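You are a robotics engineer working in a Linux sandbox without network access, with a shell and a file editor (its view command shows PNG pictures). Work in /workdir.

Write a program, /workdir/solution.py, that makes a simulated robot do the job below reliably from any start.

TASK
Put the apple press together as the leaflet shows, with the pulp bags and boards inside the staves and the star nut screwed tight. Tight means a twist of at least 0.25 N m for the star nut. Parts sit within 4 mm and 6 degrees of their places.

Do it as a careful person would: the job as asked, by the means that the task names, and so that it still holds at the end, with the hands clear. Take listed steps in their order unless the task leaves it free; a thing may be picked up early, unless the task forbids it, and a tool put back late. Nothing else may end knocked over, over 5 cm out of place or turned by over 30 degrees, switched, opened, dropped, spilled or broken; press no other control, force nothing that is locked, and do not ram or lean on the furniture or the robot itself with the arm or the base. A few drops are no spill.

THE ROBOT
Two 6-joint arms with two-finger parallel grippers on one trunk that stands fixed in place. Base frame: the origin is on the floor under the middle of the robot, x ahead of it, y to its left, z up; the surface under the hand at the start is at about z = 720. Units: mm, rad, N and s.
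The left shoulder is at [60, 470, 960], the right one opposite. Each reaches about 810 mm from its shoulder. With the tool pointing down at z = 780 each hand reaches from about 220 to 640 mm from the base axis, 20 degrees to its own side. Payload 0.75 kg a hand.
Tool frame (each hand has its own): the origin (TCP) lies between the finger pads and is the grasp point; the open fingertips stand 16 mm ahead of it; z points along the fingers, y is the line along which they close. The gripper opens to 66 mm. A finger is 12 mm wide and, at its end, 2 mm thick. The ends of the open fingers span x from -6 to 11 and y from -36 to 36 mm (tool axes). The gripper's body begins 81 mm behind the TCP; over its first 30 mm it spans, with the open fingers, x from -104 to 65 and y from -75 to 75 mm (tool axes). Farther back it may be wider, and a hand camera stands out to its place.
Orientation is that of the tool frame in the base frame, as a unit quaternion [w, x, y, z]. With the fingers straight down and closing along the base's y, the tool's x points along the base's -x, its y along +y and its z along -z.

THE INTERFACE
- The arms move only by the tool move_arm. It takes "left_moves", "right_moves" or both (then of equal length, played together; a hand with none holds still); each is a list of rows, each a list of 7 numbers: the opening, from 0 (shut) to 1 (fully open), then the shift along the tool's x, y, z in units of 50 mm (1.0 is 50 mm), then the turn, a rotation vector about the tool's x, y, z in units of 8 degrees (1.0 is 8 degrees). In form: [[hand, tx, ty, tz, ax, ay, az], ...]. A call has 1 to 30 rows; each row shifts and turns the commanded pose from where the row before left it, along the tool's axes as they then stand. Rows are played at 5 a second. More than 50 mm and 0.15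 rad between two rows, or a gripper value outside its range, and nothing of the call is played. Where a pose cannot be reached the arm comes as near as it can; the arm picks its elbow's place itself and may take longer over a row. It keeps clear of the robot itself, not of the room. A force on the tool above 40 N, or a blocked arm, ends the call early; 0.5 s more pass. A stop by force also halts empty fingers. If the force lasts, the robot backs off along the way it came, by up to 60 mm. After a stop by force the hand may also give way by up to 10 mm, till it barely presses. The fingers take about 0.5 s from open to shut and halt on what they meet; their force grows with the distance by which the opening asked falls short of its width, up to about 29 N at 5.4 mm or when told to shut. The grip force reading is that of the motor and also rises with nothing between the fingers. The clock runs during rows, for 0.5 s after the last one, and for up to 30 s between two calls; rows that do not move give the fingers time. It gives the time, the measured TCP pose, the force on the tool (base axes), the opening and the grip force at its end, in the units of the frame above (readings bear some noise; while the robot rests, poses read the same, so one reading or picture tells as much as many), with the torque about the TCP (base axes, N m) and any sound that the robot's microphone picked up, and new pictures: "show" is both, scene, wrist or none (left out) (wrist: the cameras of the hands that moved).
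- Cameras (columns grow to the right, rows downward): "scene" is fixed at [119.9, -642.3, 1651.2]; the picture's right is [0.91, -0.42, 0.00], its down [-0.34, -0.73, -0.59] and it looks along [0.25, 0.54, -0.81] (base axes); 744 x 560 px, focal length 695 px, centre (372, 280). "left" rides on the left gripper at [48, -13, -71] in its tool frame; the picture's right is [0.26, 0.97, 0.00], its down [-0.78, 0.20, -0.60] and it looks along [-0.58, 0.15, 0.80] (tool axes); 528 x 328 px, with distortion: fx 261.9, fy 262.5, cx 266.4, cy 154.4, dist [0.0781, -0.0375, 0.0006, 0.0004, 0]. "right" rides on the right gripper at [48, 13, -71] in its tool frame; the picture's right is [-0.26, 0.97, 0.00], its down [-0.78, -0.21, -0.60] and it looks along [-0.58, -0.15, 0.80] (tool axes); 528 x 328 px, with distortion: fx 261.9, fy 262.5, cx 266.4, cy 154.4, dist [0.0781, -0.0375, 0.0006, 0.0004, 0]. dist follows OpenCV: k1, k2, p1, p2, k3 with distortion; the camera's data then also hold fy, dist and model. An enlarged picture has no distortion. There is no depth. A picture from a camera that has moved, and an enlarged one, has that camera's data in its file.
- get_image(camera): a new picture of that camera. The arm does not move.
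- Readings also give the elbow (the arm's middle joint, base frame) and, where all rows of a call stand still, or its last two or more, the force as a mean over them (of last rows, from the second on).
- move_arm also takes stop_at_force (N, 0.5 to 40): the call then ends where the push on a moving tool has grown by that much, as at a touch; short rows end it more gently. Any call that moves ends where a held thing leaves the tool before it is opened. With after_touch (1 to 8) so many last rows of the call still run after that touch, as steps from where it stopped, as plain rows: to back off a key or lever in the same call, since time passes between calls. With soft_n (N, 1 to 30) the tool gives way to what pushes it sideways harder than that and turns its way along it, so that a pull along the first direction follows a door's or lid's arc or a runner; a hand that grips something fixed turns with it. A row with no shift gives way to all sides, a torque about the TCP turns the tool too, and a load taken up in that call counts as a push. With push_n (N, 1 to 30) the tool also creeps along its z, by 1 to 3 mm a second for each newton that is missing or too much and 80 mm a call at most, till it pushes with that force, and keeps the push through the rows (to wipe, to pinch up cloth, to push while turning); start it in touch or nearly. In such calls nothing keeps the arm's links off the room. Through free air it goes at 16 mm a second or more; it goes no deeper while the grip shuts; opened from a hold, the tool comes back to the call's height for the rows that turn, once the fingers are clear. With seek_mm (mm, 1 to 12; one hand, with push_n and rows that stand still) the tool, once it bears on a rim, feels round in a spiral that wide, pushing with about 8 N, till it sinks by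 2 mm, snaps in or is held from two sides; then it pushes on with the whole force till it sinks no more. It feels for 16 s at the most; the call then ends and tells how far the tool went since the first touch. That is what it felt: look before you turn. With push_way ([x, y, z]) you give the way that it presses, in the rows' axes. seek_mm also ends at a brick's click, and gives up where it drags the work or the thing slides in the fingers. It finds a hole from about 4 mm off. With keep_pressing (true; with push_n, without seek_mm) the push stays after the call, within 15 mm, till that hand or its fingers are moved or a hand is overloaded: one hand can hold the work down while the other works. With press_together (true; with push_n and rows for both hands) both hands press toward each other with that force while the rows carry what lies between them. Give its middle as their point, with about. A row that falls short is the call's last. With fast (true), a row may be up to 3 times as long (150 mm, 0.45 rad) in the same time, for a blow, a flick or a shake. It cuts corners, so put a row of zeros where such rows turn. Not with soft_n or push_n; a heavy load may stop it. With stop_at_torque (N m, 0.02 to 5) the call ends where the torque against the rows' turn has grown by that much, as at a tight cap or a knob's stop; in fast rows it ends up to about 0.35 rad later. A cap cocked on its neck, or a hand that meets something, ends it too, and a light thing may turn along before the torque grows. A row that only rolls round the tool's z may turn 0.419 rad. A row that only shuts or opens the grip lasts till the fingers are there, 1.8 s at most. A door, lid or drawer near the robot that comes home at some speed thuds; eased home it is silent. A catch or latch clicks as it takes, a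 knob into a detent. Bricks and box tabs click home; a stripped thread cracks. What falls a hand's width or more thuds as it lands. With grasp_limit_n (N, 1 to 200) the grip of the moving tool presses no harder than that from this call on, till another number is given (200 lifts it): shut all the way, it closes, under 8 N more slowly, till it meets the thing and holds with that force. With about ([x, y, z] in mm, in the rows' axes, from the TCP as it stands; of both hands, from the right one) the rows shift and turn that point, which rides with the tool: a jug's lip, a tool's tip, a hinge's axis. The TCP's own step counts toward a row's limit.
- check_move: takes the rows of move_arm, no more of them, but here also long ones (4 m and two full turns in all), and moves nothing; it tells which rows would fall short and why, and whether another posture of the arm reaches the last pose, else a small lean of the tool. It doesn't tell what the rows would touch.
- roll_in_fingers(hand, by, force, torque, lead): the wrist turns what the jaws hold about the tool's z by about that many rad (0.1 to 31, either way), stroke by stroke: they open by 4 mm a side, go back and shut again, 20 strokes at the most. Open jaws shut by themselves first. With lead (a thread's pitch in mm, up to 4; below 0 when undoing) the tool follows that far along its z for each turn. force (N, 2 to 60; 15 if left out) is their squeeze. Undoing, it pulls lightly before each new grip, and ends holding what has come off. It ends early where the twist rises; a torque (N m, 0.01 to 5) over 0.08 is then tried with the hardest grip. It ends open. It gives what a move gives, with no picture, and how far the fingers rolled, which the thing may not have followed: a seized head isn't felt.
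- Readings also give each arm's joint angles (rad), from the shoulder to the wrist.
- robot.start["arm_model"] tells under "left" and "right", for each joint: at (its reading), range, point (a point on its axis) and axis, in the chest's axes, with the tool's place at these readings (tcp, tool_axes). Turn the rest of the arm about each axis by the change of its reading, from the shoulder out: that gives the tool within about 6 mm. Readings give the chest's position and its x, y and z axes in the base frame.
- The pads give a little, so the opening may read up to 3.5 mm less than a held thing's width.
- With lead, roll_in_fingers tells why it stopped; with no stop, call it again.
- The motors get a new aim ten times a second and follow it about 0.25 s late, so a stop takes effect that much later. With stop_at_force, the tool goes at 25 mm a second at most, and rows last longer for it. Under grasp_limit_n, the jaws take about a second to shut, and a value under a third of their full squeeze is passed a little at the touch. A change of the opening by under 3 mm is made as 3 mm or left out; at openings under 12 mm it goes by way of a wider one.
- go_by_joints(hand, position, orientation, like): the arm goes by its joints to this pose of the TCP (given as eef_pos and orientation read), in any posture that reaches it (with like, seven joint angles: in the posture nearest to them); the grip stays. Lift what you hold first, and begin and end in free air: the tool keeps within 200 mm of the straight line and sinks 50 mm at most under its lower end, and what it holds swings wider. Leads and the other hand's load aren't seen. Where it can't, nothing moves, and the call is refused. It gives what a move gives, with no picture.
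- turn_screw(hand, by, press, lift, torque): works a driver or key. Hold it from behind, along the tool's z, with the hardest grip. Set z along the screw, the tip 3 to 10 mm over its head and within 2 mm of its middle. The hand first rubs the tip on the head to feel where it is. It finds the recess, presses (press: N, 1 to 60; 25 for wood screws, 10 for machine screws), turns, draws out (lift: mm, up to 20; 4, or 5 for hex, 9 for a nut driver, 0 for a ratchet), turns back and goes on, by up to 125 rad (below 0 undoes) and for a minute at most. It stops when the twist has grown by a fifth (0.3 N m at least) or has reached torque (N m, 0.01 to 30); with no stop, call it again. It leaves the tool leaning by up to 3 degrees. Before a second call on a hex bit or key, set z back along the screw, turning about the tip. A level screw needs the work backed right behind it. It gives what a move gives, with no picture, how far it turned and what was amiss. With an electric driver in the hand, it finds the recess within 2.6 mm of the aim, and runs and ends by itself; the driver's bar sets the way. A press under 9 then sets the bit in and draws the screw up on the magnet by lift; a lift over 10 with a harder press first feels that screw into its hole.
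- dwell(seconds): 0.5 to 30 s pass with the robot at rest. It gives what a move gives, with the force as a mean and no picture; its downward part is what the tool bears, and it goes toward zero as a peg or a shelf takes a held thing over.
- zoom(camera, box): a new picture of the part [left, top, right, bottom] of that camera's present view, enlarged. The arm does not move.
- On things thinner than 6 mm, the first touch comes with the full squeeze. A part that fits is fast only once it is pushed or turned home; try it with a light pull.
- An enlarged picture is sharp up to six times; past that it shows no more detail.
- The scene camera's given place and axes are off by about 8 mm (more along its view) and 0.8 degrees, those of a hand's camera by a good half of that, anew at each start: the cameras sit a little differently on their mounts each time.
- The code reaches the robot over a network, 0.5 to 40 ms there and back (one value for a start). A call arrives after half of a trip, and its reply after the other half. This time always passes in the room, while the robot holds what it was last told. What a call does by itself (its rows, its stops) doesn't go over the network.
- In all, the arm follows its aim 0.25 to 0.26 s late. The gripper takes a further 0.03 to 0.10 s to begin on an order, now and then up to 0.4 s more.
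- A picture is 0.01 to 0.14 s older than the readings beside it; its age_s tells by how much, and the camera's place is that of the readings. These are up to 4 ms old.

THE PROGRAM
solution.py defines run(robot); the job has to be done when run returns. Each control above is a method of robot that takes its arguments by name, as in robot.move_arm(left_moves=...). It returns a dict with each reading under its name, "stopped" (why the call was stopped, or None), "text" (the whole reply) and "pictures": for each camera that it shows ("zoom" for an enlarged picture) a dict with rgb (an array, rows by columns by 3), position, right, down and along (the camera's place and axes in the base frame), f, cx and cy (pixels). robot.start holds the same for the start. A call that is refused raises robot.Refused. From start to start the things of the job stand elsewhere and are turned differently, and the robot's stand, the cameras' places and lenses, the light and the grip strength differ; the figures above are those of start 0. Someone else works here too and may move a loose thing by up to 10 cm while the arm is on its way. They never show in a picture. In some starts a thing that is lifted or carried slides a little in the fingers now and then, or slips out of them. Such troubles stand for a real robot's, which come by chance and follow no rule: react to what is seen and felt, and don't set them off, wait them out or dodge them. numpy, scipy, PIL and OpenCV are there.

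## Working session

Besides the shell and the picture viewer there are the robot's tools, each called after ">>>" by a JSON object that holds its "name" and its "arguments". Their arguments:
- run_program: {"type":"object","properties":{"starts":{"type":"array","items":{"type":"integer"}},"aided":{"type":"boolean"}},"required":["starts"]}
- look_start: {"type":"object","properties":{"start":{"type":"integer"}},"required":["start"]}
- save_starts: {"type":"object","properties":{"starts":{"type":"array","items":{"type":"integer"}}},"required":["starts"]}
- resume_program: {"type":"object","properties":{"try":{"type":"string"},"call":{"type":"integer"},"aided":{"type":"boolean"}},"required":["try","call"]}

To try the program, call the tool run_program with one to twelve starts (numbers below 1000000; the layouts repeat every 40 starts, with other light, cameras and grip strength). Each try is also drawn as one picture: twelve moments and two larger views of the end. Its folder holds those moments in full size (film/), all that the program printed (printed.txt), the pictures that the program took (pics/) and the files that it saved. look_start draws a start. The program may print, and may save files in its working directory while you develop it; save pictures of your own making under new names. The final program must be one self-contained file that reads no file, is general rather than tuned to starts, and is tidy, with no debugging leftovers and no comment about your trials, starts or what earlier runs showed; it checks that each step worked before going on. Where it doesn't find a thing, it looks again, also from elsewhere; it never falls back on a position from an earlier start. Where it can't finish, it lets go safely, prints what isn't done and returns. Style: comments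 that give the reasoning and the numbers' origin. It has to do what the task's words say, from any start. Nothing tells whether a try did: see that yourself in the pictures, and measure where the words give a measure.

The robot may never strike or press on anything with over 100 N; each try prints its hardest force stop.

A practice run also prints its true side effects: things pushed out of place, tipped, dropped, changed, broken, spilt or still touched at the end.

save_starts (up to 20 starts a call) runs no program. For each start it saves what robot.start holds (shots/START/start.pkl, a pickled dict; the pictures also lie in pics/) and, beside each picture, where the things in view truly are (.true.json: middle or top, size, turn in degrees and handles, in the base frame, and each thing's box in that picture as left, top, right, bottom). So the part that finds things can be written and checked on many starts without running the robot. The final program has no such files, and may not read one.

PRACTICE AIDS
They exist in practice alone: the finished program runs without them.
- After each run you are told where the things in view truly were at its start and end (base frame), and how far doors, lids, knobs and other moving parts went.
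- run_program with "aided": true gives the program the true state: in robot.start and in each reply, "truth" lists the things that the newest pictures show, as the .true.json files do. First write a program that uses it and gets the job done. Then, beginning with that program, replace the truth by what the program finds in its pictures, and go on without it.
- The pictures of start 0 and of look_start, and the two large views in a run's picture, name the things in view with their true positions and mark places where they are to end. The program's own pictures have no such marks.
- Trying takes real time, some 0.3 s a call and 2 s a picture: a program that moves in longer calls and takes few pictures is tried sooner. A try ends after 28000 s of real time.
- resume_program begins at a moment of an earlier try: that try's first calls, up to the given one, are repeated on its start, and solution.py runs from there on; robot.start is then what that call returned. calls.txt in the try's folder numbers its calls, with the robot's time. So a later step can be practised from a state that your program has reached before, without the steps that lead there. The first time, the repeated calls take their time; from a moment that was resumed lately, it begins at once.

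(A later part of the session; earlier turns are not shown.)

```bash
cd /workdir && wc -l src/*.py && cat src/p10_geometry.py src/p15_bodies.py src/p20_kinematics.py
```

```text
   100 src/p10_geometry.py
   165 src/p15_bodies.py
    73 src/p20_kinematics.py
   126 src/p30_shapes.py
   132 src/p40_belief.py
   302 src/p45_pictures.py
   241 src/p50_arm.py
   166 src/p60_cell.py
    73 src/p65_search.py
   179 src/p70_grasps.py
   379 src/p72_survey.py
   165 src/p74_plans.py
   275 src/p75_hands.py
   228 src/p90_job.py
  2604 total
import copy
import math
from functools import cached_property
import numpy as np
import cv2
from scipy import ndimage
from scipy.optimize import linear_sum_assignment
from scipy.spatial.transform import Rotation

# ---------------------------------------------------------------- geometry
# A pose is a 4 x 4 matrix, in mm.  Angles are in rad unless a name says deg.

X, Y, Z = np.eye(3)
rad = math.radians


def unit(v):
    return np.asarray(v, float) / np.linalg.norm(v)


def rot(v):
    """Rotation matrix of a rotation vector."""
    x, y, z = (float(c) for c in v)
    a = math.sqrt(x * x + y * y + z * z)
    if a < 1e-12:
        return np.eye(3)
    k = np.array([[0, -z, y], [z, 0, -x], [-y, x, 0]]) / a
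    return np.eye(3) + math.sin(a) * k + (1 - math.cos(a)) * k @ k


def rotvec(R):
    return Rotation.from_matrix(R[:3, :3]).as_rotvec()


def pose(p=(0, 0, 0), R=None):
    T = np.eye(4)
    T[:3, 3] = p
    if R is not None:
        T[:3, :3] = R
    return T


def shift(x=0.0, y=0.0, z=0.0):
    return pose((x, y, z))


def turn(axis, angle):
    return pose(R=rot(axis * angle))


def inv(T):
    return pose(-T[:3, :3].T @ T[:3, 3], T[:3, :3].T)


def apply(T, points):
    return np.asarray(points, float) @ T[:3, :3].T + T[:3, 3]


def nudged(T, d):
    """T shifted by d[:3] and turned by d[3:] about its own origin, in the outer axes."""
    return pose(T[:3, 3] + d[:3], rot(d[3:]) @ T[:3, :3])


def difference(A, B):
    """The six numbers that nudge B onto A."""
    return np.r_[A[:3, 3] - B[:3, 3], rotvec(A[:3, :3] @ B[:3, :3].T)]


def apart(A, B):
    """Distance (mm) and angle (degrees) between two poses."""
    d = difference(A, B)
    return np.linalg.norm(d[:3]), math.degrees(np.linalg.norm(d[3:]))


def heading(T):
    return math.atan2(T[1, 0], T[0, 0])


def lean(T):
    """Degrees between a pose's z axis and the vertical."""
    return math.degrees(math.acos(np.clip(T[2, 2], -1, 1)))


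def wrap(angle, period=2 * math.pi):
    return (angle + period / 2) % period - period / 2


def skew(v):
    return np.array([[0, -v[2], v[1]], [v[2], 0, -v[0]], [-v[1], v[0], 0]])


def adjoint(T):
    """Takes a small motion (shift, turn) in a pose's own axes to the same motion about the outer origin."""
    R = T[:3, :3]
    return np.block([[R, skew(T[:3, 3]) @ R], [np.zeros((3, 3)), R]])


def moved(T, d):
    """T after the small motion d (shift, turn) in its own axes."""
    return T @ pose(d[:3], rot(d[3:6]))


# ------------------------------------------------------------------ bodies

def loft(rings, closed=False):
    """Four-cornered faces between successive rings of points (each counterclockwise, bottom up)."""
    a = np.array(rings, float)
    if not closed:
        first, last = (np.broadcast_to(r.mean(0), r.shape)[None] for r in (a[0], a[-1]))
        a = np.concatenate([first, a, last])
    else:
        a = np.concatenate([a, a[:1]])
    b = np.roll(a, -1, 1)
    return np.stack([a[:-1], b[:-1], b[1:], a[1:]], 2).reshape(-1, 4, 3)


def ring(outline, z):
    outline = np.asarray(outline, float)
    return np.c_[outline, np.full(len(outline), z)]


def circle(r, n=32):
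    a = np.arange(n) * 2 * math.pi / n
    return r * np.c_[np.cos(a), np.sin(a)]


def oblong(x0, x1, y0, y1):
    return np.array([[x1, y0], [x1, y1], [x0, y1], [x0, y0]], float)


def rectangle(dx, dy):
    return oblong(-dx / 2, dx / 2, -dy / 2, dy / 2)


def lathe(profile, n=32, closed=False):
    return loft([ring(circle(r, n), z) for r, z in profile], closed)


def prism(outline, z0, z1):
    return loft([ring(outline, z0), ring(outline, z1)])


def box(x0, x1, y0, y1, z0, z1):
    return prism(oblong(x0, x1, y0, y1), z0, z1)


def face_normals(quads):
    """Unit normals of the faces that have an area, and which those are."""
    normals = np.cross(quads[:, 2] - quads[:, 0], quads[:, 3] - quads[:, 1])
    size = np.linalg.norm(normals, axis=1)
    return normals[size > 1e-6] / size[size > 1e-6, None], size > 1e-6


class Mesh:
    """What a camera sees of a rigid thing: its faces, and points along its edges with the two faces at each.

    Its sharp edges are in truth rounded off with the radius `rounding`.  Those inside its outline are often
    faint, so they count only for the share `relief`.
    """

    def __init__(self, *solids, spacing=3.0, rounding=0.0, relief=0.6):
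        quads, self.relief = np.concatenate(solids), relief
        self.normals, real = face_normals(quads)
        self.quads = quads[real]
        owner = np.concatenate([np.full(len(s), k) for k, s in enumerate(solids)])[real]
        self.corners = np.unique(self.quads.reshape(-1, 3), axis=0)
        self.middle = (self.corners.min(0) + self.corners.max(0)) / 2
        self.radius = np.linalg.norm(self.corners - self.middle, axis=1).max()
        waiting, samples = {}, []
        for face, quad in enumerate(np.round(self.quads, 4) + 0.0):
            for a, b in zip(quad, np.roll(quad, -1, 0)):
                other = waiting.pop((owner[face], b.tobytes(), a.tobytes()), None)
                length = np.linalg.norm(b - a)
                if other is None:
                    waiting[owner[face], a.tobytes(), b.tobytes()] = face
                elif length > 0.3 and self.normals[face] @ self.normals[other] < 0.9999:
                    n = max(1, round(length / spacing))
                    samples += [[*(a + (b - a) * (k + 0.5) / n), *((b - a) / length), length / n,
                                 *self.normals[face], *self.normals[other]] for k in range(n)]
        s = np.array(samples)
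        self.points, self.tangents, self.lengths = s[:, :3], s[:, 3:6], s[:, 6]
        self.side_a, self.side_b = s[:, 7:10], s[:, 10:]
        # Faces that meet at under 32 degrees stand for a smooth surface: they show only as an outline.
        self.sharp = (self.side_a * self.side_b).sum(1) < 0.85
        both = self.side_a + self.side_b
        self.outward = both / (np.linalg.norm(both, axis=1, keepdims=True) + 1e-9)
        self.rounding = rounding * self.sharp[:, None]
        self.cores = self.points - self.rounding * both / np.maximum((both ** 2).sum(1, keepdims=True) / 2, 0.5)

    def edges_from(self, eye):
        """Indices of the edge points that face an eye, and whether each lies on the outline."""
        a, b = (((eye - self.points) * side).sum(1) > 0 for side in (self.side_a, self.side_b))
        shown = np.flatnonzero((a != b) | (self.sharp & a))
        return shown, (a != b)[shown]

    def rounded(self, index, outer, eye):
        """Where those edge points seem to be: an outline runs where the view grazes the rounding."""
        grazing = np.cross(self.tangents[index], self.points[index] - eye)
        grazing *= (np.sign((grazing * self.outward[index]).sum(1)) / (np.linalg.norm(grazing, axis=1) + 1e-9))[:, None]
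        return self.cores[index] + self.rounding[index] * np.where(outer[:, None], grazing, self.outward[index])


def hidden(points, bodies):
    """Which points (seen from the origin) lie behind a face of one of the (body, pose) pairs."""
    out = np.zeros(len(points), bool)
    rays = points.astype(np.float32)
    lengths = np.linalg.norm(points, axis=1)
    for body, T in bodies:
        middle = apply(T, body.middle)
        along = np.clip(points @ middle / lengths, 0, lengths)
        near = np.flatnonzero((middle @ middle - 2 * along * (points @ middle) / lengths + along ** 2
                               < body.radius ** 2) & ~out)
        if len(near):
            quads, normals = apply(T, body.quads), body.normals @ T[:3, :3].T
            level = (normals * quads[:, 0]).sum(1)
            quads, normals, level = (a[level < 0] for a in (quads, normals, level))
            sides = np.cross(np.roll(quads, -1, 1), quads).astype(np.float32)
            hit = normals.astype(np.float32) @ rays[near].T < (level - 0.15)[:, None]
            for k in range(4):
                hit &= sides[:, k] @ rays[near].T >= 0
            out[near] = hit.any(0)
    return out


def directions(vectors, most):
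    """Up to `most` distinct directions among the vectors, the longest first."""
    kept = []
    for v in sorted(vectors, key=lambda v: -v @ v):
        if v @ v > 1e-6 and len(kept) < most and all(abs(unit(v) @ k) < 0.999 for k in kept):
            kept.append(unit(v))
    return np.array(kept)


class Solid(Mesh):
    """A convex piece of a thing or of the robot, for working out clearances."""

    def __init__(self, quads):
        super().__init__(quads, spacing=1000.0)
        self.axes = directions(self.normals, 30)
        self.edges = directions(self.tangents * self.lengths[:, None], 7)


class Placed:
    """Solids at their poses, with upright boxes round them to pass over the distant ones quickly."""

    def __init__(self, pairs):
        self.pairs = pairs
        self.corners = [apply(T, s.corners) for s, T in pairs]
        self.low = np.array([c.min(0) for c in self.corners]).reshape(-1, 3)
        self.high = np.array([c.max(0) for c in self.corners]).reshape(-1, 3)

    def gap(self, other, enough):
        """The least distance to another set (below 0: overlap), or `enough` if it is more than that."""
        boxes = np.maximum(self.low[:, None] - other.high, other.low - self.high[:, None]).max(2)
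        for i, j in zip(*np.nonzero(boxes < enough)):
            (a, A), (b, B) = self.pairs[i], other.pairs[j]
            # Two convex solids are parted along a face's normal or across two edges, if at all.
            u, v = a.edges @ A[:3, :3].T, b.edges @ B[:3, :3].T
            across = (u[:, None, [1, 2, 0]] * v[:, [2, 0, 1]] - u[:, None, [2, 0, 1]] * v[:, [1, 2, 0]]).reshape(-1, 3)
            across /= np.sqrt((across ** 2).sum(1, keepdims=True)) + 1e-9
            axes = np.concatenate([a.axes @ A[:3, :3].T, b.axes @ B[:3, :3].T, across]).T
            p, q = self.corners[i] @ axes, other.corners[j] @ axes
            parted = np.maximum(p.min(0) - q.max(0), q.min(0) - p.max(0))[(axes ** 2).sum(0) > 0.9].max()
            enough = min(enough, max(parted, boxes[i, j]))
        return enough


# -------------------------------------------------------------- kinematics
# Link lengths and ranges are those of robot.start["arm_model"], turned back to zero angles.
# Joints: waist, shoulder, elbow, forearm roll, wrist pitch, tool roll.  The left arm's three
# roll axes point the other way; `sign` is -1 for it and +1 for the right arm.

LINKS = np.array([[0, 0, 0], [0, 0, 0], [59.55, 0, 300], [0, 0, 200], [0, 0, 100], [0, 0, 104.7]])
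TCP_BEYOND_ROLL = 95.0
WRIST_TO_TCP = 199.7
Q_LOW = np.array([-1.9, -1.2, 0.42, -2.6, 0.22, -2.93])     # inside the ranges, and off the stretched
Q_HIGH = np.array([1.9, 1.17, 2.9, 2.6, 2.1, 2.93])         # elbow and the straight wrist
# (link, kg, centre of mass): typical of this class of arm; only the proportions matter.
MASSES = [(1, 0.79, (21, 0, 226)), (2, 0.32, (0, 0, 106)), (3, 0.41, (0, 0, 51)),
          (4, 0.12, (-10, 0, 47)), (5, 0.84, (-17, 0, 5))]


def shoulder(sign):
    return np.array([60.0, -470.0 * sign, 960.0])


def link_frames(sign, q):
    """Poses of the six links and, last, of the tool, for angles of shape (..., 6)."""
    q = np.asarray(q, float)
    T = pose(shoulder(sign))
    frames = []
    for j in range(6):
        a, b, angle = (0, 1, sign * q[..., j]) if j in (0, 3, 5) else (2, 0, q[..., j])
        step = np.tile(pose(LINKS[j]), q.shape[:-1] + (1, 1))
        step[..., a, a] = step[..., b, b] = np.cos(angle)
        step[..., b, a] = np.sin(angle)
        step[..., a, b] = -np.sin(angle)
        T = T @ step
        frames.append(T)
    return frames + [T @ shift(z=TCP_BEYOND_ROLL)]


def forward(sign, q):
    return link_frames(sign, q)[-1]


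def joint_twists(sign, q):
    """6 x 6: the tool's twist about the base origin (shift, turn) for a unit turn of each joint."""
    frames = link_frames(sign, q)
    axes = [sign * F[:3, 2] if j in (0, 3, 5) else F[:3, 1] for j, F in enumerate(frames[:6])]
    return np.array([np.r_[skew(F[:3, 3]) @ a, a] for F, a in zip(frames, axes)]).T


def weight_torques(sign, q):
    """Torque (N m) of the arm's own weight about each joint."""
    frames, twists = link_frames(sign, q), joint_twists(sign, q)
    torques = np.zeros(6)
    for link, kg, centre in MASSES:
        x, y, _ = apply(frames[link], centre)
        torques[:link + 1] -= 9.81e-3 * kg * (twists[2] + y * twists[3] - x * twists[4])[:link + 1]
    return torques


def inverse(sign, T):
    """Joint angles (elbow up, wrist bent down) for tool poses of shape (..., 4, 4)."""
    w = T[..., :3, 3] - WRIST_TO_TCP * T[..., :3, 2] - shoulder(sign)
    upper, crank = math.hypot(59.55, 300), math.atan2(59.55, 300)
    bend = np.arccos(np.clip(((w ** 2).sum(-1) - upper ** 2 - 300 ** 2) / (600 * upper), -1, 1))
    q = np.zeros(w.shape[:-1] + (6,))
    q[..., 0] = sign * np.arctan2(w[..., 1], w[..., 0])
    q[..., 1] = (np.arctan2(np.hypot(w[..., 0], w[..., 1]), w[..., 2]) - crank
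                 - np.arctan2(300 * np.sin(bend), upper + 300 * np.cos(bend)))
    q[..., 2] = bend + crank
    M = np.swapaxes(link_frames(sign, q)[2][..., :3, :3], -1, -2) @ T[..., :3, :3]
    q[..., 3] = sign * np.arctan2(M[..., 1, 2], M[..., 0, 2])
    q[..., 4] = np.arccos(np.clip(M[..., 2, 2], -1, 1))
    q[..., 5] = sign * np.arctan2(M[..., 2, 1], -M[..., 2, 0])
    return q
```

```bash
cd /workdir && cat src/p50_arm.py src/p60_cell.py
```

```text
# -------------------------------------------------------------------- arms

COUNT = 2 * math.pi / 4096      # the joints' readings come in these steps
# How far the links may truly stand from the readings: for good (rad), by their weight (rad per N m),
# changing as the arm moves (rad), and all together (mm).  These make up the "some millimetres and
# 2 to 6 degrees" of the robot's description.
OFFSET_DOUBT = np.radians([1.2, 1.0, 1.0, 3.0, 2.2, 3.0])
SAG_DOUBT = np.radians([0, 0.03, 0.04, 0.35, 0.25, 0])
PLAY_DOUBT = np.array([0.7, 0.8, 0.9, 1.5, 1.5, 1.5]) * 1e-3
BASE_DOUBT = np.array([3.5, 3.5, 3.0])
# How far a joint stops short of its command (rad), measured by moving each way in free air: friction,
# the friction that comes with the load (per N m), and the give under the load (per N m).
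FRICTION = np.array([2.0, 4.0, 8.0, 4.0, 4.0, 2.0]) * 1e-3
LOAD_FRICTION = np.array([0, 1.25, 0, 0, 0, 0]) * 1e-3
DROOP = np.array([0, 2.5, 1.8, 9.0, 9.0, 0]) * 1e-3
ROW_MM, ROW_RAD = 50.0, rad(8)      # the units of a row


class Interrupted(Exception):
    """A move of this arm was ended early by the robot."""

    def __init__(self, arm, why):
        super().__init__(why)
        self.arm = arm


def read_joints(reply, name):
    return np.round(np.delete(reply[name + "_joint angles"], 2) / COUNT) * COUNT


def eased(length):
    """Fractions of a way of `length` full rows, one for each row, starting and ending slowly."""
    n = 1
    while True:
        k = np.arange(n)
        steps = np.minimum(1, np.minimum((k + 1) / 2.5, (n - k) / 3.5))
        if steps.sum() >= length:
            return np.cumsum(steps) / steps.sum()
        n += 1


class Arm:
    """One arm: where it truly is, and how to bring it to a true pose in spite of its soft joints."""

    def __init__(self, robot, belief, name, both):
        self.robot, self.belief, self.name, self.both = robot, belief, name, both
        self.sign = 1 if name == "right" else -1
        self.errors = np.zeros(27)          # offset, sag, play and rounding of each joint; shift of the whole arm
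        self.doubt = np.r_[OFFSET_DOUBT, SAG_DOUBT, PLAY_DOUBT, [0.3 * COUNT] * 6, BASE_DOUBT]
        self.block = belief.join(self, self.doubt)
        self.reading = self.aim = self.goal = read_joints(robot.start, name)
        self.command = forward(self.sign, self.aim)
        self.width, self.opening = robot.start[name + "_width"], FULL_OPENING
        self.reply, self.cached = robot.start, None
        self.load, self.gripped = None, 0.0     # what it holds, and the opening read on taking that
        self.way = np.zeros(6)              # -1 to 1: which way each joint last went
        self.trim = np.zeros((2, 6))        # what the lag was lately seen to be beyond the above, each way
        self.camera = Camera(belief, name, robot.start["pictures"][name], self)

    # Where it is.

    def correct(self, d):
        self.errors = self.errors + d
        self.cached = None

    def bend(self, q):
        """True joint angles less their readings, near the posture q."""
        offset, sag, play = self.errors[:18].reshape(3, 6)
        return offset + sag * weight_torques(self.sign, q) + play

    def frames_at(self, q):
        return [shift(*self.errors[24:]) @ F for F in link_frames(self.sign, q)]

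    def tool_at(self, q):
        return shift(*self.errors[24:]) @ forward(self.sign, q)

    def joints_for(self, T):
        return inverse(self.sign, shift(*-self.errors[24:]) @ T)

    def state(self):
        if self.cached is None:
            q = self.reading + self.bend(self.reading) + self.errors[18:24]
            self.cached = q, self.tool_at(q)
        return self.cached

    @property
    def q(self):
        return self.state()[0]

    @property
    def tool(self):
        return self.state()[1]

    T = tool        # as the carrier of a thing

    def twist(self):
        """How the tool's motion about the base origin depends on the errors."""
        J = joint_twists(self.sign, self.q)
        A = np.zeros((6, len(self.belief.P)))
        A[:, self.block] = np.hstack([J, J * weight_torques(self.sign, self.reading), J, J, np.eye(6, 3)])
        return A

    def arrive(self, reading):
        """Take new joint readings; what was learnt of play and rounding fades with the way gone."""
        travel = np.abs(reading - self.reading)
        keep = np.r_[np.ones(12), np.exp(-(travel + 0.1 * travel.sum()) / 0.5), [travel.sum() < 1e-9] * 6, 1, 1, 1]
        self.belief.fade(self.block, keep, self.doubt)
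        self.errors = self.errors * keep
        self.reading, self.cached = reading, None

    def solids(self, q=None, opening=None):
        return arm_solids(self.frames_at(self.q if q is None else q), self.width if opening is None else opening)

    def with_load(self, q):
        """The solids of the arm in the posture q, and of what it holds."""
        return self.solids(q) + (self.load.solids(self.tool_at(q) @ self.load.local) if self.load else [])

    # How it is moved.

    def lag(self, q, way):
        load = weight_torques(self.sign, q)
        usual = way * (FRICTION + LOAD_FRICTION * np.abs(load)) - DROOP * load
        return usual + self.trim[0] * (1 - way) / 2 + self.trim[1] * (1 + way) / 2

    def take(self, reply):
        """Both arms are read from each reply, as one that is left at rest creeps by some millimetres."""
        self.reply = reply
        for arm in self.both:
            arm.width = reply[arm.name + "_width"]
            arm.arrive(read_joints(reply, arm.name))

    def anchor(self):
        """Rows count from the commanded pose, which no reading tells; go_by_joints sets it outright."""
        self.way = np.zeros(6)
        self.trim -= self.trim.mean(0)      # what both ways share is the command's drift, which ends here
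        self.aim = self.reading + self.lag(self.reading, self.way)
        T = self.command = forward(self.sign, self.aim)
        x, y, z, w = Rotation.from_matrix(T[:3, :3]).as_quat().tolist()
        self.take(self.robot.go_by_joints(hand=self.name, position=T[:3, 3].tolist(), orientation=[w, x, y, z],
                                          like=np.insert(self.aim, 2, 0).tolist()))
        self.goal = self.reading

    def rows_to(self, aim):
        """Rows that take the command to these joint angles.  They count to three decimals only."""
        mm, deg = apart(self.command, forward(self.sign, aim))
        if mm > 48 or deg > 8.3:
            return self.rows_to((self.aim + aim) / 2) + self.rows_to(aim)
        step = inv(self.command) @ forward(self.sign, aim)
        row = np.round(np.r_[step[:3, 3] / ROW_MM, rotvec(step) / ROW_RAD], 3)
        self.aim, self.command = aim, moved(self.command, row * np.repeat([ROW_MM, ROW_RAD], 3))
        return [[self.opening / FULL_OPENING] + row.tolist()]

    def rows_through(self, path):
        """Rows for true joint angles, one set a row; each command leads by the joint's expected lag."""
        rows = []
        for q in path:
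            goal = q - self.bend(q)
            self.way = np.clip(self.way + (goal - self.goal) / 1e-3, -1, 1)
            self.goal = goal
            rows += self.rows_to(goal + self.lag(goal, self.way))
        return rows

    def send(self, rows, **options):
        for k in range(0, len(rows), 30):
            self.take(self.robot.move_arm(**{self.name + "_moves": rows[k:k + 30]}, **options))
            if self.reply["stopped"]:
                why = self.reply["stopped"]
                self.anchor()
                raise Interrupted(self, why)

    def follow(self, path, gain=0.5, **options):
        """Go through true joint angles.  That share (`gain`) of the lag left over is allowed for from then on."""
        gone = np.ptp([self.goal + self.bend(self.goal)] + list(path), axis=0) > 4e-3
        self.send(self.rows_through(path), **options)
        miss = np.clip(self.goal - self.reading, -0.012, 0.012) * gone
        for side, way in zip(self.trim, (-1, 1)):
            side += gain * miss * np.where(self.way * way > 0, 1, 0.3)

    def leg(self, q0, q1, speed=1.0):
        """Joint angles, a row apart, straight from q0 to q1."""
        frames = forward(self.sign, np.linspace(q0, q1, 7))
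        steps = np.array([apart(a, b) for a, b in zip(frames, frames[1:])]).max(0) * 6
        length = max(steps[0] / 44, steps[1] / 7.8, np.abs(q1 - q0).max() / 0.16)
        return list(q0 + eased(length / speed)[:, None] * (q1 - q0))

    def through(self, postures):
        return [q for a, b in zip(postures, postures[1:]) for q in self.leg(a, b, 0.8 if self.load else 1.0)]

    def line(self, A, B, speed=1.0):
        """Joint angles, a row apart, that take the tool straight from pose A to pose B."""
        mm, deg = apart(A, B)
        d = difference(B, A)
        return list(self.joints_for(np.array([nudged(A, d * s) for s in eased(max(mm / 44, deg / 7.8) / speed)])))

    def glide(self, *poses, speed=0.5, **options):
        """Take the tool straight through these poses."""
        poses = [self.tool_at(self.goal + self.bend(self.goal))] + list(poses)
        self.follow([q for A, B in zip(poses, poses[1:]) for q in self.line(A, B, speed)], **options)

    def home_in(self, T, onward):
        """Come to pose T once more, every joint from the side that leads on to the pose `onward`.

        A joint that turns back stands still for a while and then slips, so all first draw back together.
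        """
        q = self.joints_for(T)
        ahead = self.joints_for(onward) - q
        back = np.where(ahead < 0, 1, -1) * np.maximum(np.abs(ahead) * 8 / apart(T, onward)[0], 5e-3)
        self.follow([q + share * back for share in (1, 1, 0.55, 0.2, 0, 0)])

    def nudge(self, *shifts, **options):
        """Shift the command by each of these from where it is now (base axes).  In touch, its lead is a push."""
        T = forward(self.sign, self.aim)
        self.send([row for s in shifts for row in self.rows_to(inverse(self.sign, pose(s) @ T))], **options)
        self.goal = self.reading

    @property
    def lead(self):
        """How far (mm) the command lies below the one that would hold the tool where it is in free air."""
        free = self.reading + self.lag(self.reading, self.way)
        return forward(self.sign, free)[2, 3] - forward(self.sign, self.aim)[2, 3]

    def set_opening(self, mm):
        self.opening = min(mm, FULL_OPENING)
        self.send(self.rows_to(self.aim))

    def pinch(self, width):
        """Shut the fingers.  Returns whether they hold something that wide (they give, so it reads a little less)."""
        self.opening = 0
        self.send(self.rows_to(self.aim) * 3)
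        return -5 < self.width - width < 3

    @property
    def torque(self):
        """N m about the vertical against a clockwise turn of the tool, with the joints' friction."""
        return self.reply[self.name + "_wrist_torque"][2]

    @property
    def dropped(self):
        return self.load is not None and self.width < self.gripped - 5


# ------------------------------------------------------------ the work cell

class Stuck(Exception):
    """A step could not be done; the text says which."""


TABLE_TOP = Solid(box(-400, 1400, -1200, 1200, TABLE - 100, TABLE))
STAND = Solid(box(-400, 163, -620, 620, 0, 835))            # what the arms are bolted to
# Till the things are found, all the room that they and the leaflet could fill is kept out of.
UNEXPLORED = [Solid(box(200, 1400, -800, 800, TABLE, TABLE + SPINDLE_TOP + 15)),
              Solid(box(580, 1400, -500, 500, TABLE, TABLE + 330))]
# Loose things may be moved unseen, and there is clutter.  None of it is higher than this.
HEADROOM = TABLE + 110
HOME = np.array([0.0, -0.65, 2.1, 0.0, 1.45, 0.0])           # drawn in over the stand, out of the other arm's way


def reachable(q, margin=0.0):
    return ((q > Q_LOW + margin) & (q < Q_HIGH - margin)).all(-1)


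def effort(q0, q1):
    """About the seconds that a move between two postures takes."""
    return (np.abs(q1 - q0) * [2.5, 2.5, 2.0, 1.3, 1.3, 1.3]).max(-1)


class Cell:
    """The robot and what it believes to be around it: looking, and moving without touching anything."""

    def __init__(self, robot):
        self.robot, self.belief, self.arms = robot, Belief(), []
        self.arms += [Arm(robot, self.belief, name, self.arms) for name in ("left", "right")]
        self.scene = Camera(self.belief, "scene", robot.start["pictures"]["scene"])
        self.cameras = [self.scene] + [arm.camera for arm in self.arms]
        self.things, self.unexplored = [], UNEXPLORED
        self.random = np.random.default_rng(0)

    def other(self, arm):
        return self.arms[arm is self.arms[0]]

    def add(self, kind, T, doubt):
        self.things.append(Thing(self.belief, kind, T, doubt))
        return self.things[-1]

    def all_of(self, kind):
        return [t for t in self.things if t.kind is kind]

    # Moving.

    def obstacles(self, arm, but=()):
        """All that this arm and its load must not touch; with no arm, all that is not the robot's or in its hands."""
        pairs = [(s, np.eye(4)) for s in [TABLE_TOP, STAND] + self.unexplored]
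        pairs += [s for thing in self.things if thing not in but and thing.holder is None for s in thing.solids()]
        return Placed(pairs + (self.other(arm).with_load(self.other(arm).q) if arm else []))

    def route(self, arm, q0, q1, margin=18.0):
        """Postures that lead from q0 to q1 by straight, free legs: the quickest of some detours, or None."""
        obstacles = self.obstacles(arm)
        ends = [Placed(arm.with_load(q)) for q in (q0, q1)]
        gaps = [end.gap(obstacles, margin) for end in ends]

        def free(a, b):
            n = int(effort(a, b) / 0.07) + 1
            for k in sorted(range(1, n + 1), key=lambda k: -(k & -k)):       # coarse to fine
                q = a + (b - a) * k / n
                solids = Placed(arm.with_load(q))
                # Where an end lies low, or closer to something than the margin, the way may too, near that end.
                height = min(end.low[:, 2].min() - 8 + 0.7 * np.linalg.norm((solids.low - end.low)[0, :2])
                             for end in ends)
                need = min([margin] + [g - 1.5 + 25 * effort(q, end) for g, end in zip(gaps, (q0, q1))])
                if solids.low[:, 2].min() < min(height, HEADROOM) or solids.gap(obstacles, margin) < need:
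                    return False
            return True

        def exits(q):
            """The hand raised, or drawn back along its fingers."""
            T = arm.tool_at(q)
            out = arm.joints_for(np.array([S for h in (50, 110) for S in (shift(z=h) @ T, T @ shift(z=-h))]))
            return [e for e in out if reachable(e) and effort(e, q) < 1.5] + [q + h * lift for h in (0.1, 0.25, 0.5)]

        lift = np.array([0, -1, 0, 0, 0, 0])
        pairs = [(a, b) for a in exits(q0) for b in exits(q1)]
        ways = [[]] + [[(q0 + q1) / 2 + h * lift] for h in (0.1, 0.2, 0.35, 0.5)] + [[a, b] for a, b in pairs]
        for k in range(300):
            a, b = pairs[k % len(pairs)]
            size = self.random.uniform(0.3, 1.3) * np.array([0.3, 0.25, 0.3, 0.4, 0.4, 0.4])
            via = a + (b - a) * self.random.uniform() + size * (self.random.normal(size=6) + 0.8 * lift)
            ways.append([[via], [via, b], [a, via], [a, via, b]][k % 4])
        ways = [[q0] + way + [q1] for way in ways if all(reachable(q) for q in way)]
        for way in sorted(ways, key=lambda w: sum(effort(a, b) + 0.5 for a, b in zip(w, w[1:]))):
            if all(free(a, b) for a, b in zip(way, way[1:])):
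                return way
        return None

    def go(self, arm, q):
        """Go to a posture; the other arm draws back first if it is in the way."""
        way, other = self.route(arm, arm.q, q), self.other(arm)
        if way is None and other.load is None and effort(other.q, HOME) > 0.2:
            other.follow(other.through(self.route(other, other.q, HOME) or []))
            way = self.route(arm, arm.q, q)
        way = way or self.route(arm, arm.q, q, 8.0)
        if way is None:
            raise Stuck(f"the {arm.name} arm finds no free way")
        arm.follow(arm.through(way))

    # Looking.

    def robot_solids(self):
        solids = self.arms[0].solids() + self.arms[1].solids() + [(STAND, np.eye(4))]
        return solids + [(LIMBS[0], a.frames_at(a.q)[0]) for a in self.arms]

    def bodies(self, but=()):
        return [(t.kind.mesh, t.T) for t in self.things if t not in but and t.kind is not MAT]

    def picture(self, camera, points=None, border=12.0):
        """A new picture, enlarged (six times at most) to these points and `border` mm round them."""
        low, high = np.zeros(2), camera.size.astype(float)
        if points is not None:
            seen = apply(inv(camera.T), points)
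            seen = seen[seen[:, 2] > 20]
            if len(seen):
                uv = seen[:, :2] / seen[:, 2:] * camera.f + camera.centre
                pad = border * camera.f / np.median(seen[:, 2])
                low, high = np.clip(uv.min(0) - pad, 0, high), np.clip(uv.max(0) + pad, 0, high)
        size = camera.size * np.clip(((high - low) / camera.size).max(), 1 / 6, 1)
        corner = np.clip((low + high - size) / 2, 0, camera.size - size)
        reply = self.robot.zoom(camera=camera.name, box=np.round(np.r_[corner, corner + size]).astype(int).tolist())
        return Picture(camera, reply["pictures"]["zoom"], self.robot_solids())

    def fit(self, thing, pictures):
        return Fit(thing, pictures, self.bodies(but=[thing]))

    def in_sight(self, T, camera, points, bodies):
        """The share of the points that this camera would see from pose T."""
        view = inv(T)
        seen = apply(view, points)
        uv = seen[:, :2] / np.maximum(seen[:, 2:], 1) * camera.f + camera.centre
        inside = (seen[:, 2] > 40) & ((uv > 12) & (uv < camera.size - 12)).all(1)
        return np.mean(inside & ~hidden(seen, [(body, view @ at) for body, at in bodies]))

    def viewpoint(self, arm, points, distance, elevation=(35, 88), cost=None, share=0.8, but=(), avoid=None,
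                  screens=None):
        """A free posture whose camera sees the points from within these distances (mm) and elevations (deg)."""
        n, camera = 1500, arm.camera
        azimuth, up = self.random.uniform(-math.pi, math.pi, n), np.radians(self.random.uniform(*elevation, n))
        along = -np.c_[np.cos(up) * np.cos(azimuth), np.cos(up) * np.sin(azimuth), np.sin(up)]
        right = np.cross(along, self.random.normal(size=(n, 3)))
        right /= np.linalg.norm(right, axis=1, keepdims=True)
        T = np.tile(np.eye(4), (n, 1, 1))
        T[:, :3, :3] = np.stack([right, np.cross(along, right), along], 2)
        T[:, :3, 3] = np.mean(points, 0) - along * self.random.uniform(*distance, (n, 1))
        # The fingers stand in the picture's lower part, so the points are put above its middle.
        T = T @ turn(X, rad(-6 if arm.width > 50 else -21))
        q = arm.joints_for(T @ inv(camera.mount))
        T, q = T[reachable(q, 0.1)], q[reachable(q, 0.1)]
        costs = effort(arm.q, q) + (cost(T, q) if cost else 0)
        obstacles = self.obstacles(arm)
        bodies = self.bodies(but) + (screens or self.other(arm).solids()) + [(STAND, np.eye(4))]
        for k in np.argsort(costs)[:150]:
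            solids = Placed(arm.with_load(q[k]))
            if (solids.low[:, 2].min() > HEADROOM and solids.gap(obstacles, 25) >= 25
                    and (avoid is None or solids.gap(avoid, 45) >= 45)
                    and self.in_sight(T[k], camera, points, bodies + solids.pairs[:2]) >= share):
                return q[k]
        return None
```

```bash
cd /workdir && cat src/p30_shapes.py src/p40_belief.py src/p65_search.py
```

```text
# ------------------------------------------------------------------ shapes
# Sizes are those of the parts themselves, measured in calibrated close-up pictures.  A part's origin
# is the middle of its underside as it stands in the finished press (the pan's: on the table).

TABLE = 720.0           # table top, from the robot's description
BOARD_TOP = 729.0       # the parts are laid out on and beside two 9 mm work boards
FLOOR = 30.0            # the pan's floor, over the table
POCKET_RADIUS = 61.0    # twelve pockets, every 30 degrees from the rib
POCKET_TOP = 48.5
SPINDLE_TOP = 180.0
STAVE_LENGTH = 120.0
PITCH = 2.0             # of the spindle's thread


class Kind:
    """A sort of thing: its look (mesh, colour), the convex solids that it fills, and the ways it can lie.

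    Each of `rests` is (turn about x, turn about z before that, turn after which it looks the same), in degrees.
    The mesh is true to about `vague` mm, which no number of edges in a picture can make up for.
    """

    def __init__(self, name, colour, rests, faces, solids=None, vague=0.3, **look):
        self.name, self.colour, self.vague = name, colour, vague
        self.mesh = Mesh(*faces, **look)
        self.solids = [Solid(s) for s in (faces if solids is None else solids)]
        self.rests = [(self.resting(turn(X, rad(over)) @ turn(Z, rad(round_z))), rad(period))
                      for over, round_z, period in rests]

    def resting(self, T):
        """The pose T, shifted so that the thing stands on the origin."""
        x, y, _ = apply(T, self.mesh.middle)
        return shift(-x, -y, -apply(T, self.mesh.corners)[:, 2].min()) @ T


def half_round(r, flat, n):
    a = np.linspace(math.asin(flat / r), math.pi - math.asin(flat / r), n)
    return r * np.c_[np.cos(a), np.sin(a)]


def bored_disc(r, height):
    return lathe([(r, 0), (r, height), (8.7, height), (6.7, height - 2), (6.7, 0)], 32, closed=True)


def fence(inner, outer, z0, z1):
    return loft([ring(outer, z0), ring(outer, z1), ring(inner, z1), ring(inner, z0)], closed=True)


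def pan_kind():
    """Its rib lies along x and its spout points along -y; what is drawn of it looks the same every 30 degrees."""
    pocket = fence(rectangle(10.5, 22.5), rectangle(17.5, 29.6), FLOOR, POCKET_TOP)
    faces = [lathe([(87, 24), (91.2, 45.8), (90.7, 45.8), (84.5, FLOOR)], 48),
             lathe([(6, FLOOR), (6, SPINDLE_TOP - 1), (5, SPINDLE_TOP)], 16)]
    faces += [apply(turn(Z, rad(30 * k)) @ shift(POCKET_RADIUS), pocket) for k in range(12)]
    solids = [lathe([(94, 0), (94, POCKET_TOP)], 16), lathe([(6.2, FLOOR), (6.2, SPINDLE_TOP)], 12),
              box(-8, 8, -116, -90, 0, 40)]
    return Kind("pan", "red", [(0, 0, 30)], faces, solids, vague=0.15)


LUGS = [box(x - 3.5, x + 3.5, -12.5, 12.5, 20, 45) for x in (66, -66)]


def hoop_kind():
    """A skirt that goes round the staves, a rim that lies on them, and two lugs on its x axis."""
    band = lathe([(72.5, 0), (72.5, 20), (55, 20), (55, 17), (69, 17), (69, 0)], 48, closed=True)
    sectors = [apply(turn(Z, rad(30 * k)), prism([[73, -19.5], [73, 19.5], [54, 14.5], [54, -14.5]], 0, 20))
               for k in range(12)]
    return Kind("hoop", "red", [(0, 0, 180)], [band] + LUGS, sectors + LUGS, vague=0.4)


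def nut_kind():
    a = np.arange(36) * rad(10)
    star = ((24.5 + 3.7 * np.cos(6 * a)) * np.array([np.cos(a), np.sin(a)])).T
    hub = lathe([(14, 0), (14, 14)], 16)
    return Kind("nut", "black", [(0, 0, 60), (180, 0, 60), (90, 0, 360), (53, 0, 360)],
                [prism(star, 14, 28), hub], [prism(star[::6], 14, 28), hub], vague=0.6, spacing=2.0, relief=0.15)


PAN, HOOP, NUT = pan_kind(), hoop_kind(), nut_kind()
STAVE = Kind("stave", "oak", [(90, 90, 180), (90, 0, 180)], [box(-5, 5, -11, 11, 0, STAVE_LENGTH)],
             vague=0.2, spacing=2.5, rounding=1.5)
BAG = Kind("bag", "cream", [(0, 0, 360), (90, 0, 180), (90, 180, 180), (90, 162, 360)],
           [prism(half_round(50, 9, 21), 0, 85)], [prism(half_round(50, 9, 11), 0, 85)], vague=0.6, rounding=4.0)
BOARD = Kind("board", "oak", [(0, 0, 360)], [prism(half_round(52, 8, 21), 0, 16)],
             [prism(half_round(52, 8, 11), 0, 16)], rounding=1.2)
BLOCK = Kind("block", "walnut", [(0, 0, 1), (90, 0, 180)], [bored_disc(28, 28.5)], [prism(circle(28, 16), 0, 28.5)])
WASHER = Kind("washer", "grey", [(0, 0, 1)], [bored_disc(21, 12)], [prism(circle(21, 16), 0, 12)])

# The staves wait in two rows of six sockets.
SOCKETS = [shift(x, y) for x in (-31, 31) for y in range(-110, 111, 44)]
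RACK = Kind("rack", "oak", [(0, 0, 180)], [apply(T, STAVE.mesh.quads) for T in SOCKETS], spacing=5.0, rounding=1.5)
TRAY = Kind("rack's board", "beech", [], [apply(T, fence(rectangle(13, 26), rectangle(19, 32), 0, 10)) for T in SOCKETS],
            [box(-60, 250, -135, 135, TABLE - BOARD_TOP, 0), box(-41, -21, -127, 127, 0, 11),
             box(21, 41, -127, 127, 0, 11)], spacing=6.0)
MAT = Kind("work board", "beech", [(0, 0, 90)], [prism(rectangle(270, 270), 0, BOARD_TOP - TABLE)], spacing=6.0)
# An A3 card that leans back by 30 degrees on a foot.
LEAFLET = Kind("leaflet", "white", [(0, 0, 360)],
               [loft([ring(oblong(x - 2, x + 2, -211, 211), z) for x, z in ((0, 0), (147, 257))])],
               [loft([ring(oblong(-4, 195, -214, 214), 0), ring(oblong(143, 153, -214, 214), 260)])], spacing=10.0)


def finger(side):
    sections = [(-75, -21, 21, 6, 27), (-43, -27, 27, 5, 27), (16, -2, 8, 0, 1.5)]     # z, x from, to, y from, to
    return Solid(loft([ring(oblong(x0, x1, *sorted((side * y0, side * y1))), z) for z, x0, x1, y0, y1 in sections]))


FULL_OPENING = 66.0
FINGERS = [finger(1), finger(-1)]
# In the tool's axes: the fingers' rail, the gripper's body, and the housings on either side of it.
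PALM = [Solid(b) for b in (box(-20, 20, -75, 75, -100, -73), box(-40, 30, -38, 38, -175, -90),
                           box(-118, -30, -24, 24, -140, -92))]
CAMERA_HOUSING = Solid(box(20, 63, -27, 27, -100, -72))
# In the axes of the links: turret, upper arm, the two halves of the forearm, wrist.
LIMBS = [Solid(b) for b in (box(-50, 50, -62, 62, -127, 35), box(-30, 75, -52, 52, 0, 325),
                            box(-30, 30, -50, 50, -20, 200), box(-30, 30, -38, 38, 0, 115),
                            box(-25, 25, -36, 36, -20, 50))]


def hand_solids(T, opening):
    fingers = [(f, T @ shift(y=side * opening / 2)) for f, side in zip(FINGERS, (1, -1))]
    return fingers + [(s, T) for s in PALM + [CAMERA_HOUSING]]


def arm_solids(frames, opening):
    return hand_solids(frames[-1], opening) + list(zip(LIMBS[1:], frames[1:]))


# ------------------------------------------------------------------ belief
# The arms and cameras are some millimetres and degrees from where they read, anew at each start, while a
# stave has under a millimetre of play in its pocket.  So one Kalman filter holds the errors of both arms,
# all three cameras and every thing, and each picture of anything known corrects them all.

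class Belief:
    """Covariance of all errors.  Each owner keeps its own values and takes corrections by correct()."""

    def __init__(self):
        self.P = np.zeros((0, 0))
        self.owners = []

    def join(self, owner, spread):
        n = len(self.P)
        self.P = np.pad(self.P, (0, len(spread)))
        self.owners.append(owner)
        block = slice(n, n + len(spread))
        self.restart(block, np.diag(np.square(spread)))
        return block

    def restart(self, block, covariance):
        self.P[block, :] = self.P[:, block] = 0
        self.P[block, block] = covariance

    def fade(self, block, keep, spread):
        """Keep so much of what is known of these errors; the rest is drawn anew."""
        self.P[block, :] *= keep[:, None]
        self.P[:, block] *= keep
        self.P[block, block] += np.diag(np.square(spread) * (1 - keep ** 2))

    def learn(self, A, noise, H, b):
        """Take in evidence (information H, gradient b) on the quantities A @ errors + noise."""
        PA = self.P @ A.T
        gain = PA @ np.linalg.inv(np.eye(len(b)) + H @ (A @ PA + noise))
        self.P -= gain @ H @ PA.T
        self.P = (self.P + self.P.T) / 2
        correction = gain @ b
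        for owner in self.owners:
            owner.correct(correction[owner.block])


def spread(mm, deg):
    """Six standard deviations, from one or three each for shift and turn."""
    return np.r_[np.broadcast_to(mm, 3), np.radians(np.broadcast_to(deg, 3))]


class Thing:
    """A thing in the room.  If a hand or the pan carries it, `local` is its pose in that one's axes."""

    def __init__(self, belief, kind, T, doubt):
        self.belief, self.kind, self.local, self.carrier = belief, kind, T, None
        self.block = belief.join(self, doubt)
        self.seat = None

    @property
    def T(self):
        return self.local if self.carrier is None else self.carrier.T @ self.local

    @property
    def middle(self):
        return apply(self.T, self.kind.mesh.middle)

    @property
    def holder(self):
        """The arm that holds it, if any."""
        return None if isinstance(self.carrier, Thing) else self.carrier

    def correct(self, d):
        self.local = moved(self.local, d)

    def put(self, T, doubt, carrier=None):
        """Believe it anew at T, give or take `doubt`."""
        self.carrier = carrier
        self.local = T if carrier is None else inv(carrier.T) @ T
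        self.belief.restart(self.block, 0)
        self.loosen(doubt)

    def relabel(self, S):
        """Move its axes by S, as between two poses in which it looks the same."""
        A, P = adjoint(inv(S)), self.belief.P
        self.local = self.local @ S
        P[self.block] = A @ P[self.block]
        P[:, self.block] = P[:, self.block] @ A.T

    def loosen(self, doubt, about=None):
        """Allow that it has moved by `doubt` in the frame `about`, or else in the base axes about its middle."""
        A = adjoint(inv(self.T) @ (pose(self.middle) if about is None else about)) * doubt
        self.belief.P[self.block, self.block] += A @ A.T

    def twist(self):
        """How its motion about the base origin depends on the errors."""
        A = np.zeros((6, len(self.belief.P))) if self.carrier is None else self.carrier.twist()
        A[:, self.block] = adjoint(self.T)
        return A

    def solids(self, T=None):
        T = self.T if T is None else T
        return [(s, T) for s in self.kind.solids]


def camera_pose(picture):
    u, _, v = np.linalg.svd(np.array([picture["right"], picture["down"], picture["along"]], float).T)
    return pose(picture["position"], u @ v)


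class Camera:
    """The scene camera, or that of an arm (then `mount` is its pose in the tool's axes)."""

    def __init__(self, belief, name, picture, arm=None):
        self.belief, self.name, self.arm = belief, name, arm
        self.mount = camera_pose(picture) if arm is None else inv(arm.tool) @ camera_pose(picture)
        self.f, self.centre = picture["f"], np.array([picture["cx"], picture["cy"]], float)
        self.size = np.array(picture["rgb"].shape[1::-1])
        self.scale, self.cast = 0.0, None
        # The mounts' errors as the robot's description gives them, and a little on the focal length.
        self.doubt = np.r_[spread((8, 8, 14), 0.9) if arm is None else spread((3.5, 3.5, 7), 0.4), 0.003]
        self.block = belief.join(self, self.doubt)

    @property
    def T(self):
        return self.mount if self.arm is None else self.arm.tool @ self.mount

    def correct(self, d):
        self.mount = moved(self.mount, d)
        self.scale += d[6]

    def twist(self):
        A = np.zeros((6, len(self.belief.P))) if self.arm is None else self.arm.twist()
        A[:, self.block.start:self.block.stop - 1] = adjoint(self.T)
        return A


# --------------------------------------------------------------- searching

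def unhidden(picture, points, bodies=()):
    """Which points (base axes) a picture shows, not behind the robot or these bodies."""
    view = inv(picture.T)
    seen = apply(view, points)
    shown = picture.shows(seen)
    shown[shown] = ~hidden(seen[shown], [(b, view @ T) for b, T in picture.robot_solids + list(bodies)])
    return shown


def sketch(picture, mesh, T):
    """A few points of a mesh's edges as a picture would show them, relative to the mesh's middle."""
    C = inv(picture.T) @ T
    index, outer = mesh.edges_from(inv(C)[:3, 3])
    points, outward = apply(C, mesh.points[index]), mesh.outward[index] @ C[:3, :3].T
    uv = picture.pixels(points)
    along = picture.pixels(points + 0.1 * mesh.tangents[index] @ C[:3, :3].T) - uv
    weights = np.cumsum(np.linalg.norm(along, axis=1) * mesh.lengths[index] * np.where(outer, 1.0, 0.5))
    count = int(30 + mesh.radius / 2)
    some = np.searchsorted(weights, (np.arange(count) + 0.5) / count * weights[-1])
    middle = picture.pixels(apply(C, mesh.middle))
    return (uv[some] - middle, direction_bins(along[some, ::-1] * [-1, 1]),
            picture.pixels(points[some] - 3 * outward[some]) - middle,
            picture.pixels((points + 5 * outward)[some[outer[some]]]) - middle)


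def search(kind, pictures, region, level, count, rests=None):
    """The likeliest poses of a thing that lies at about this level in (x from, to, y from, to), best first.

    Wherever the pictures show its colour, its edges are laid over them in every way that it can lie.
    """
    mesh, found = kind.mesh, []
    step = max(4.0, mesh.radius / 25)
    grid = np.stack(np.meshgrid(np.arange(*region[:2], step), np.arange(*region[2:], step)), -1).reshape(-1, 2)
    for rest, period in rests or kind.rests:
        places = np.c_[grid, np.full(len(grid), level + apply(rest, mesh.middle)[2])]
        shown = np.array([unhidden(p, places) for p in pictures])
        pixels = np.array([p.pixels(apply(inv(p.T), places)) for p in pictures], np.float32)
        px_per_mm = [p.f / np.linalg.norm(places[s] - p.T[:3, 3], axis=1).mean() if s.any() else 1
                     for p, s in zip(pictures, shown)]
        coloured = np.array([p.colour_at(uv, kind.colour, int(1.6 * mesh.radius * k) + 1)
                             for p, uv, k in zip(pictures, pixels, px_per_mm)]) > 0.16
        worth = np.flatnonzero((coloured & shown).sum(0) > 0.65 * shown.sum(0))
        turns = math.ceil(period * mesh.radius / (1.9 * step))
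        ways = [turn(Z, period * k / turns) @ rest for k in range(turns)]
        # Within a tile the thing looks the same but for a shift.
        tiles = np.unique(grid[worth] // (20 * step), axis=0, return_inverse=True)[1].ravel()
        for tile in np.unique(tiles):
            here = worth[tiles == tile]
            merit, views = np.zeros((turns, len(here))), np.full(len(here), 0.6)
            centre = shift(*grid[here].mean(0), level)
            for v in np.argsort(-shown[:, here].mean(1) * np.minimum(px_per_mm, 1.2))[:5]:
                if shown[v, here].any():
                    p, at, seen = pictures[v], pixels[v, here][:, None], shown[v, here]
                    blur = min((2, 4, 7), key=lambda b: abs(b - 0.75 * step * px_per_mm[v]))
                    views += seen
                    for k, way in enumerate(ways):
                        uv, bins, within, without = sketch(p, mesh, centre @ way)
                        merit[k] += seen * (p.edges_at(at + uv, bins, blur).mean(1)
                                            + 0.4 * p.colour_at(at + within, kind.colour).mean(1)
                                            - 0.15 * p.colour_at(at + without, kind.colour).mean(1))
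            merit /= views
            for i in np.argsort(-merit.max(0))[:6]:
                found.append((merit[:, i].max(), shift(*grid[here[i]], level) @ ways[merit[:, i].argmax()], id(rest)))
    kept = []
    for merit, T, rest in sorted(found, key=lambda f: -f[0]):
        if len(kept) < count and all(r != rest or apart(T @ shift(*mesh.middle), K @ shift(*mesh.middle))[0]
                                     > 0.3 * mesh.radius for K, r in kept):
            kept.append((T, rest))
    return [T for T, _ in kept]
```

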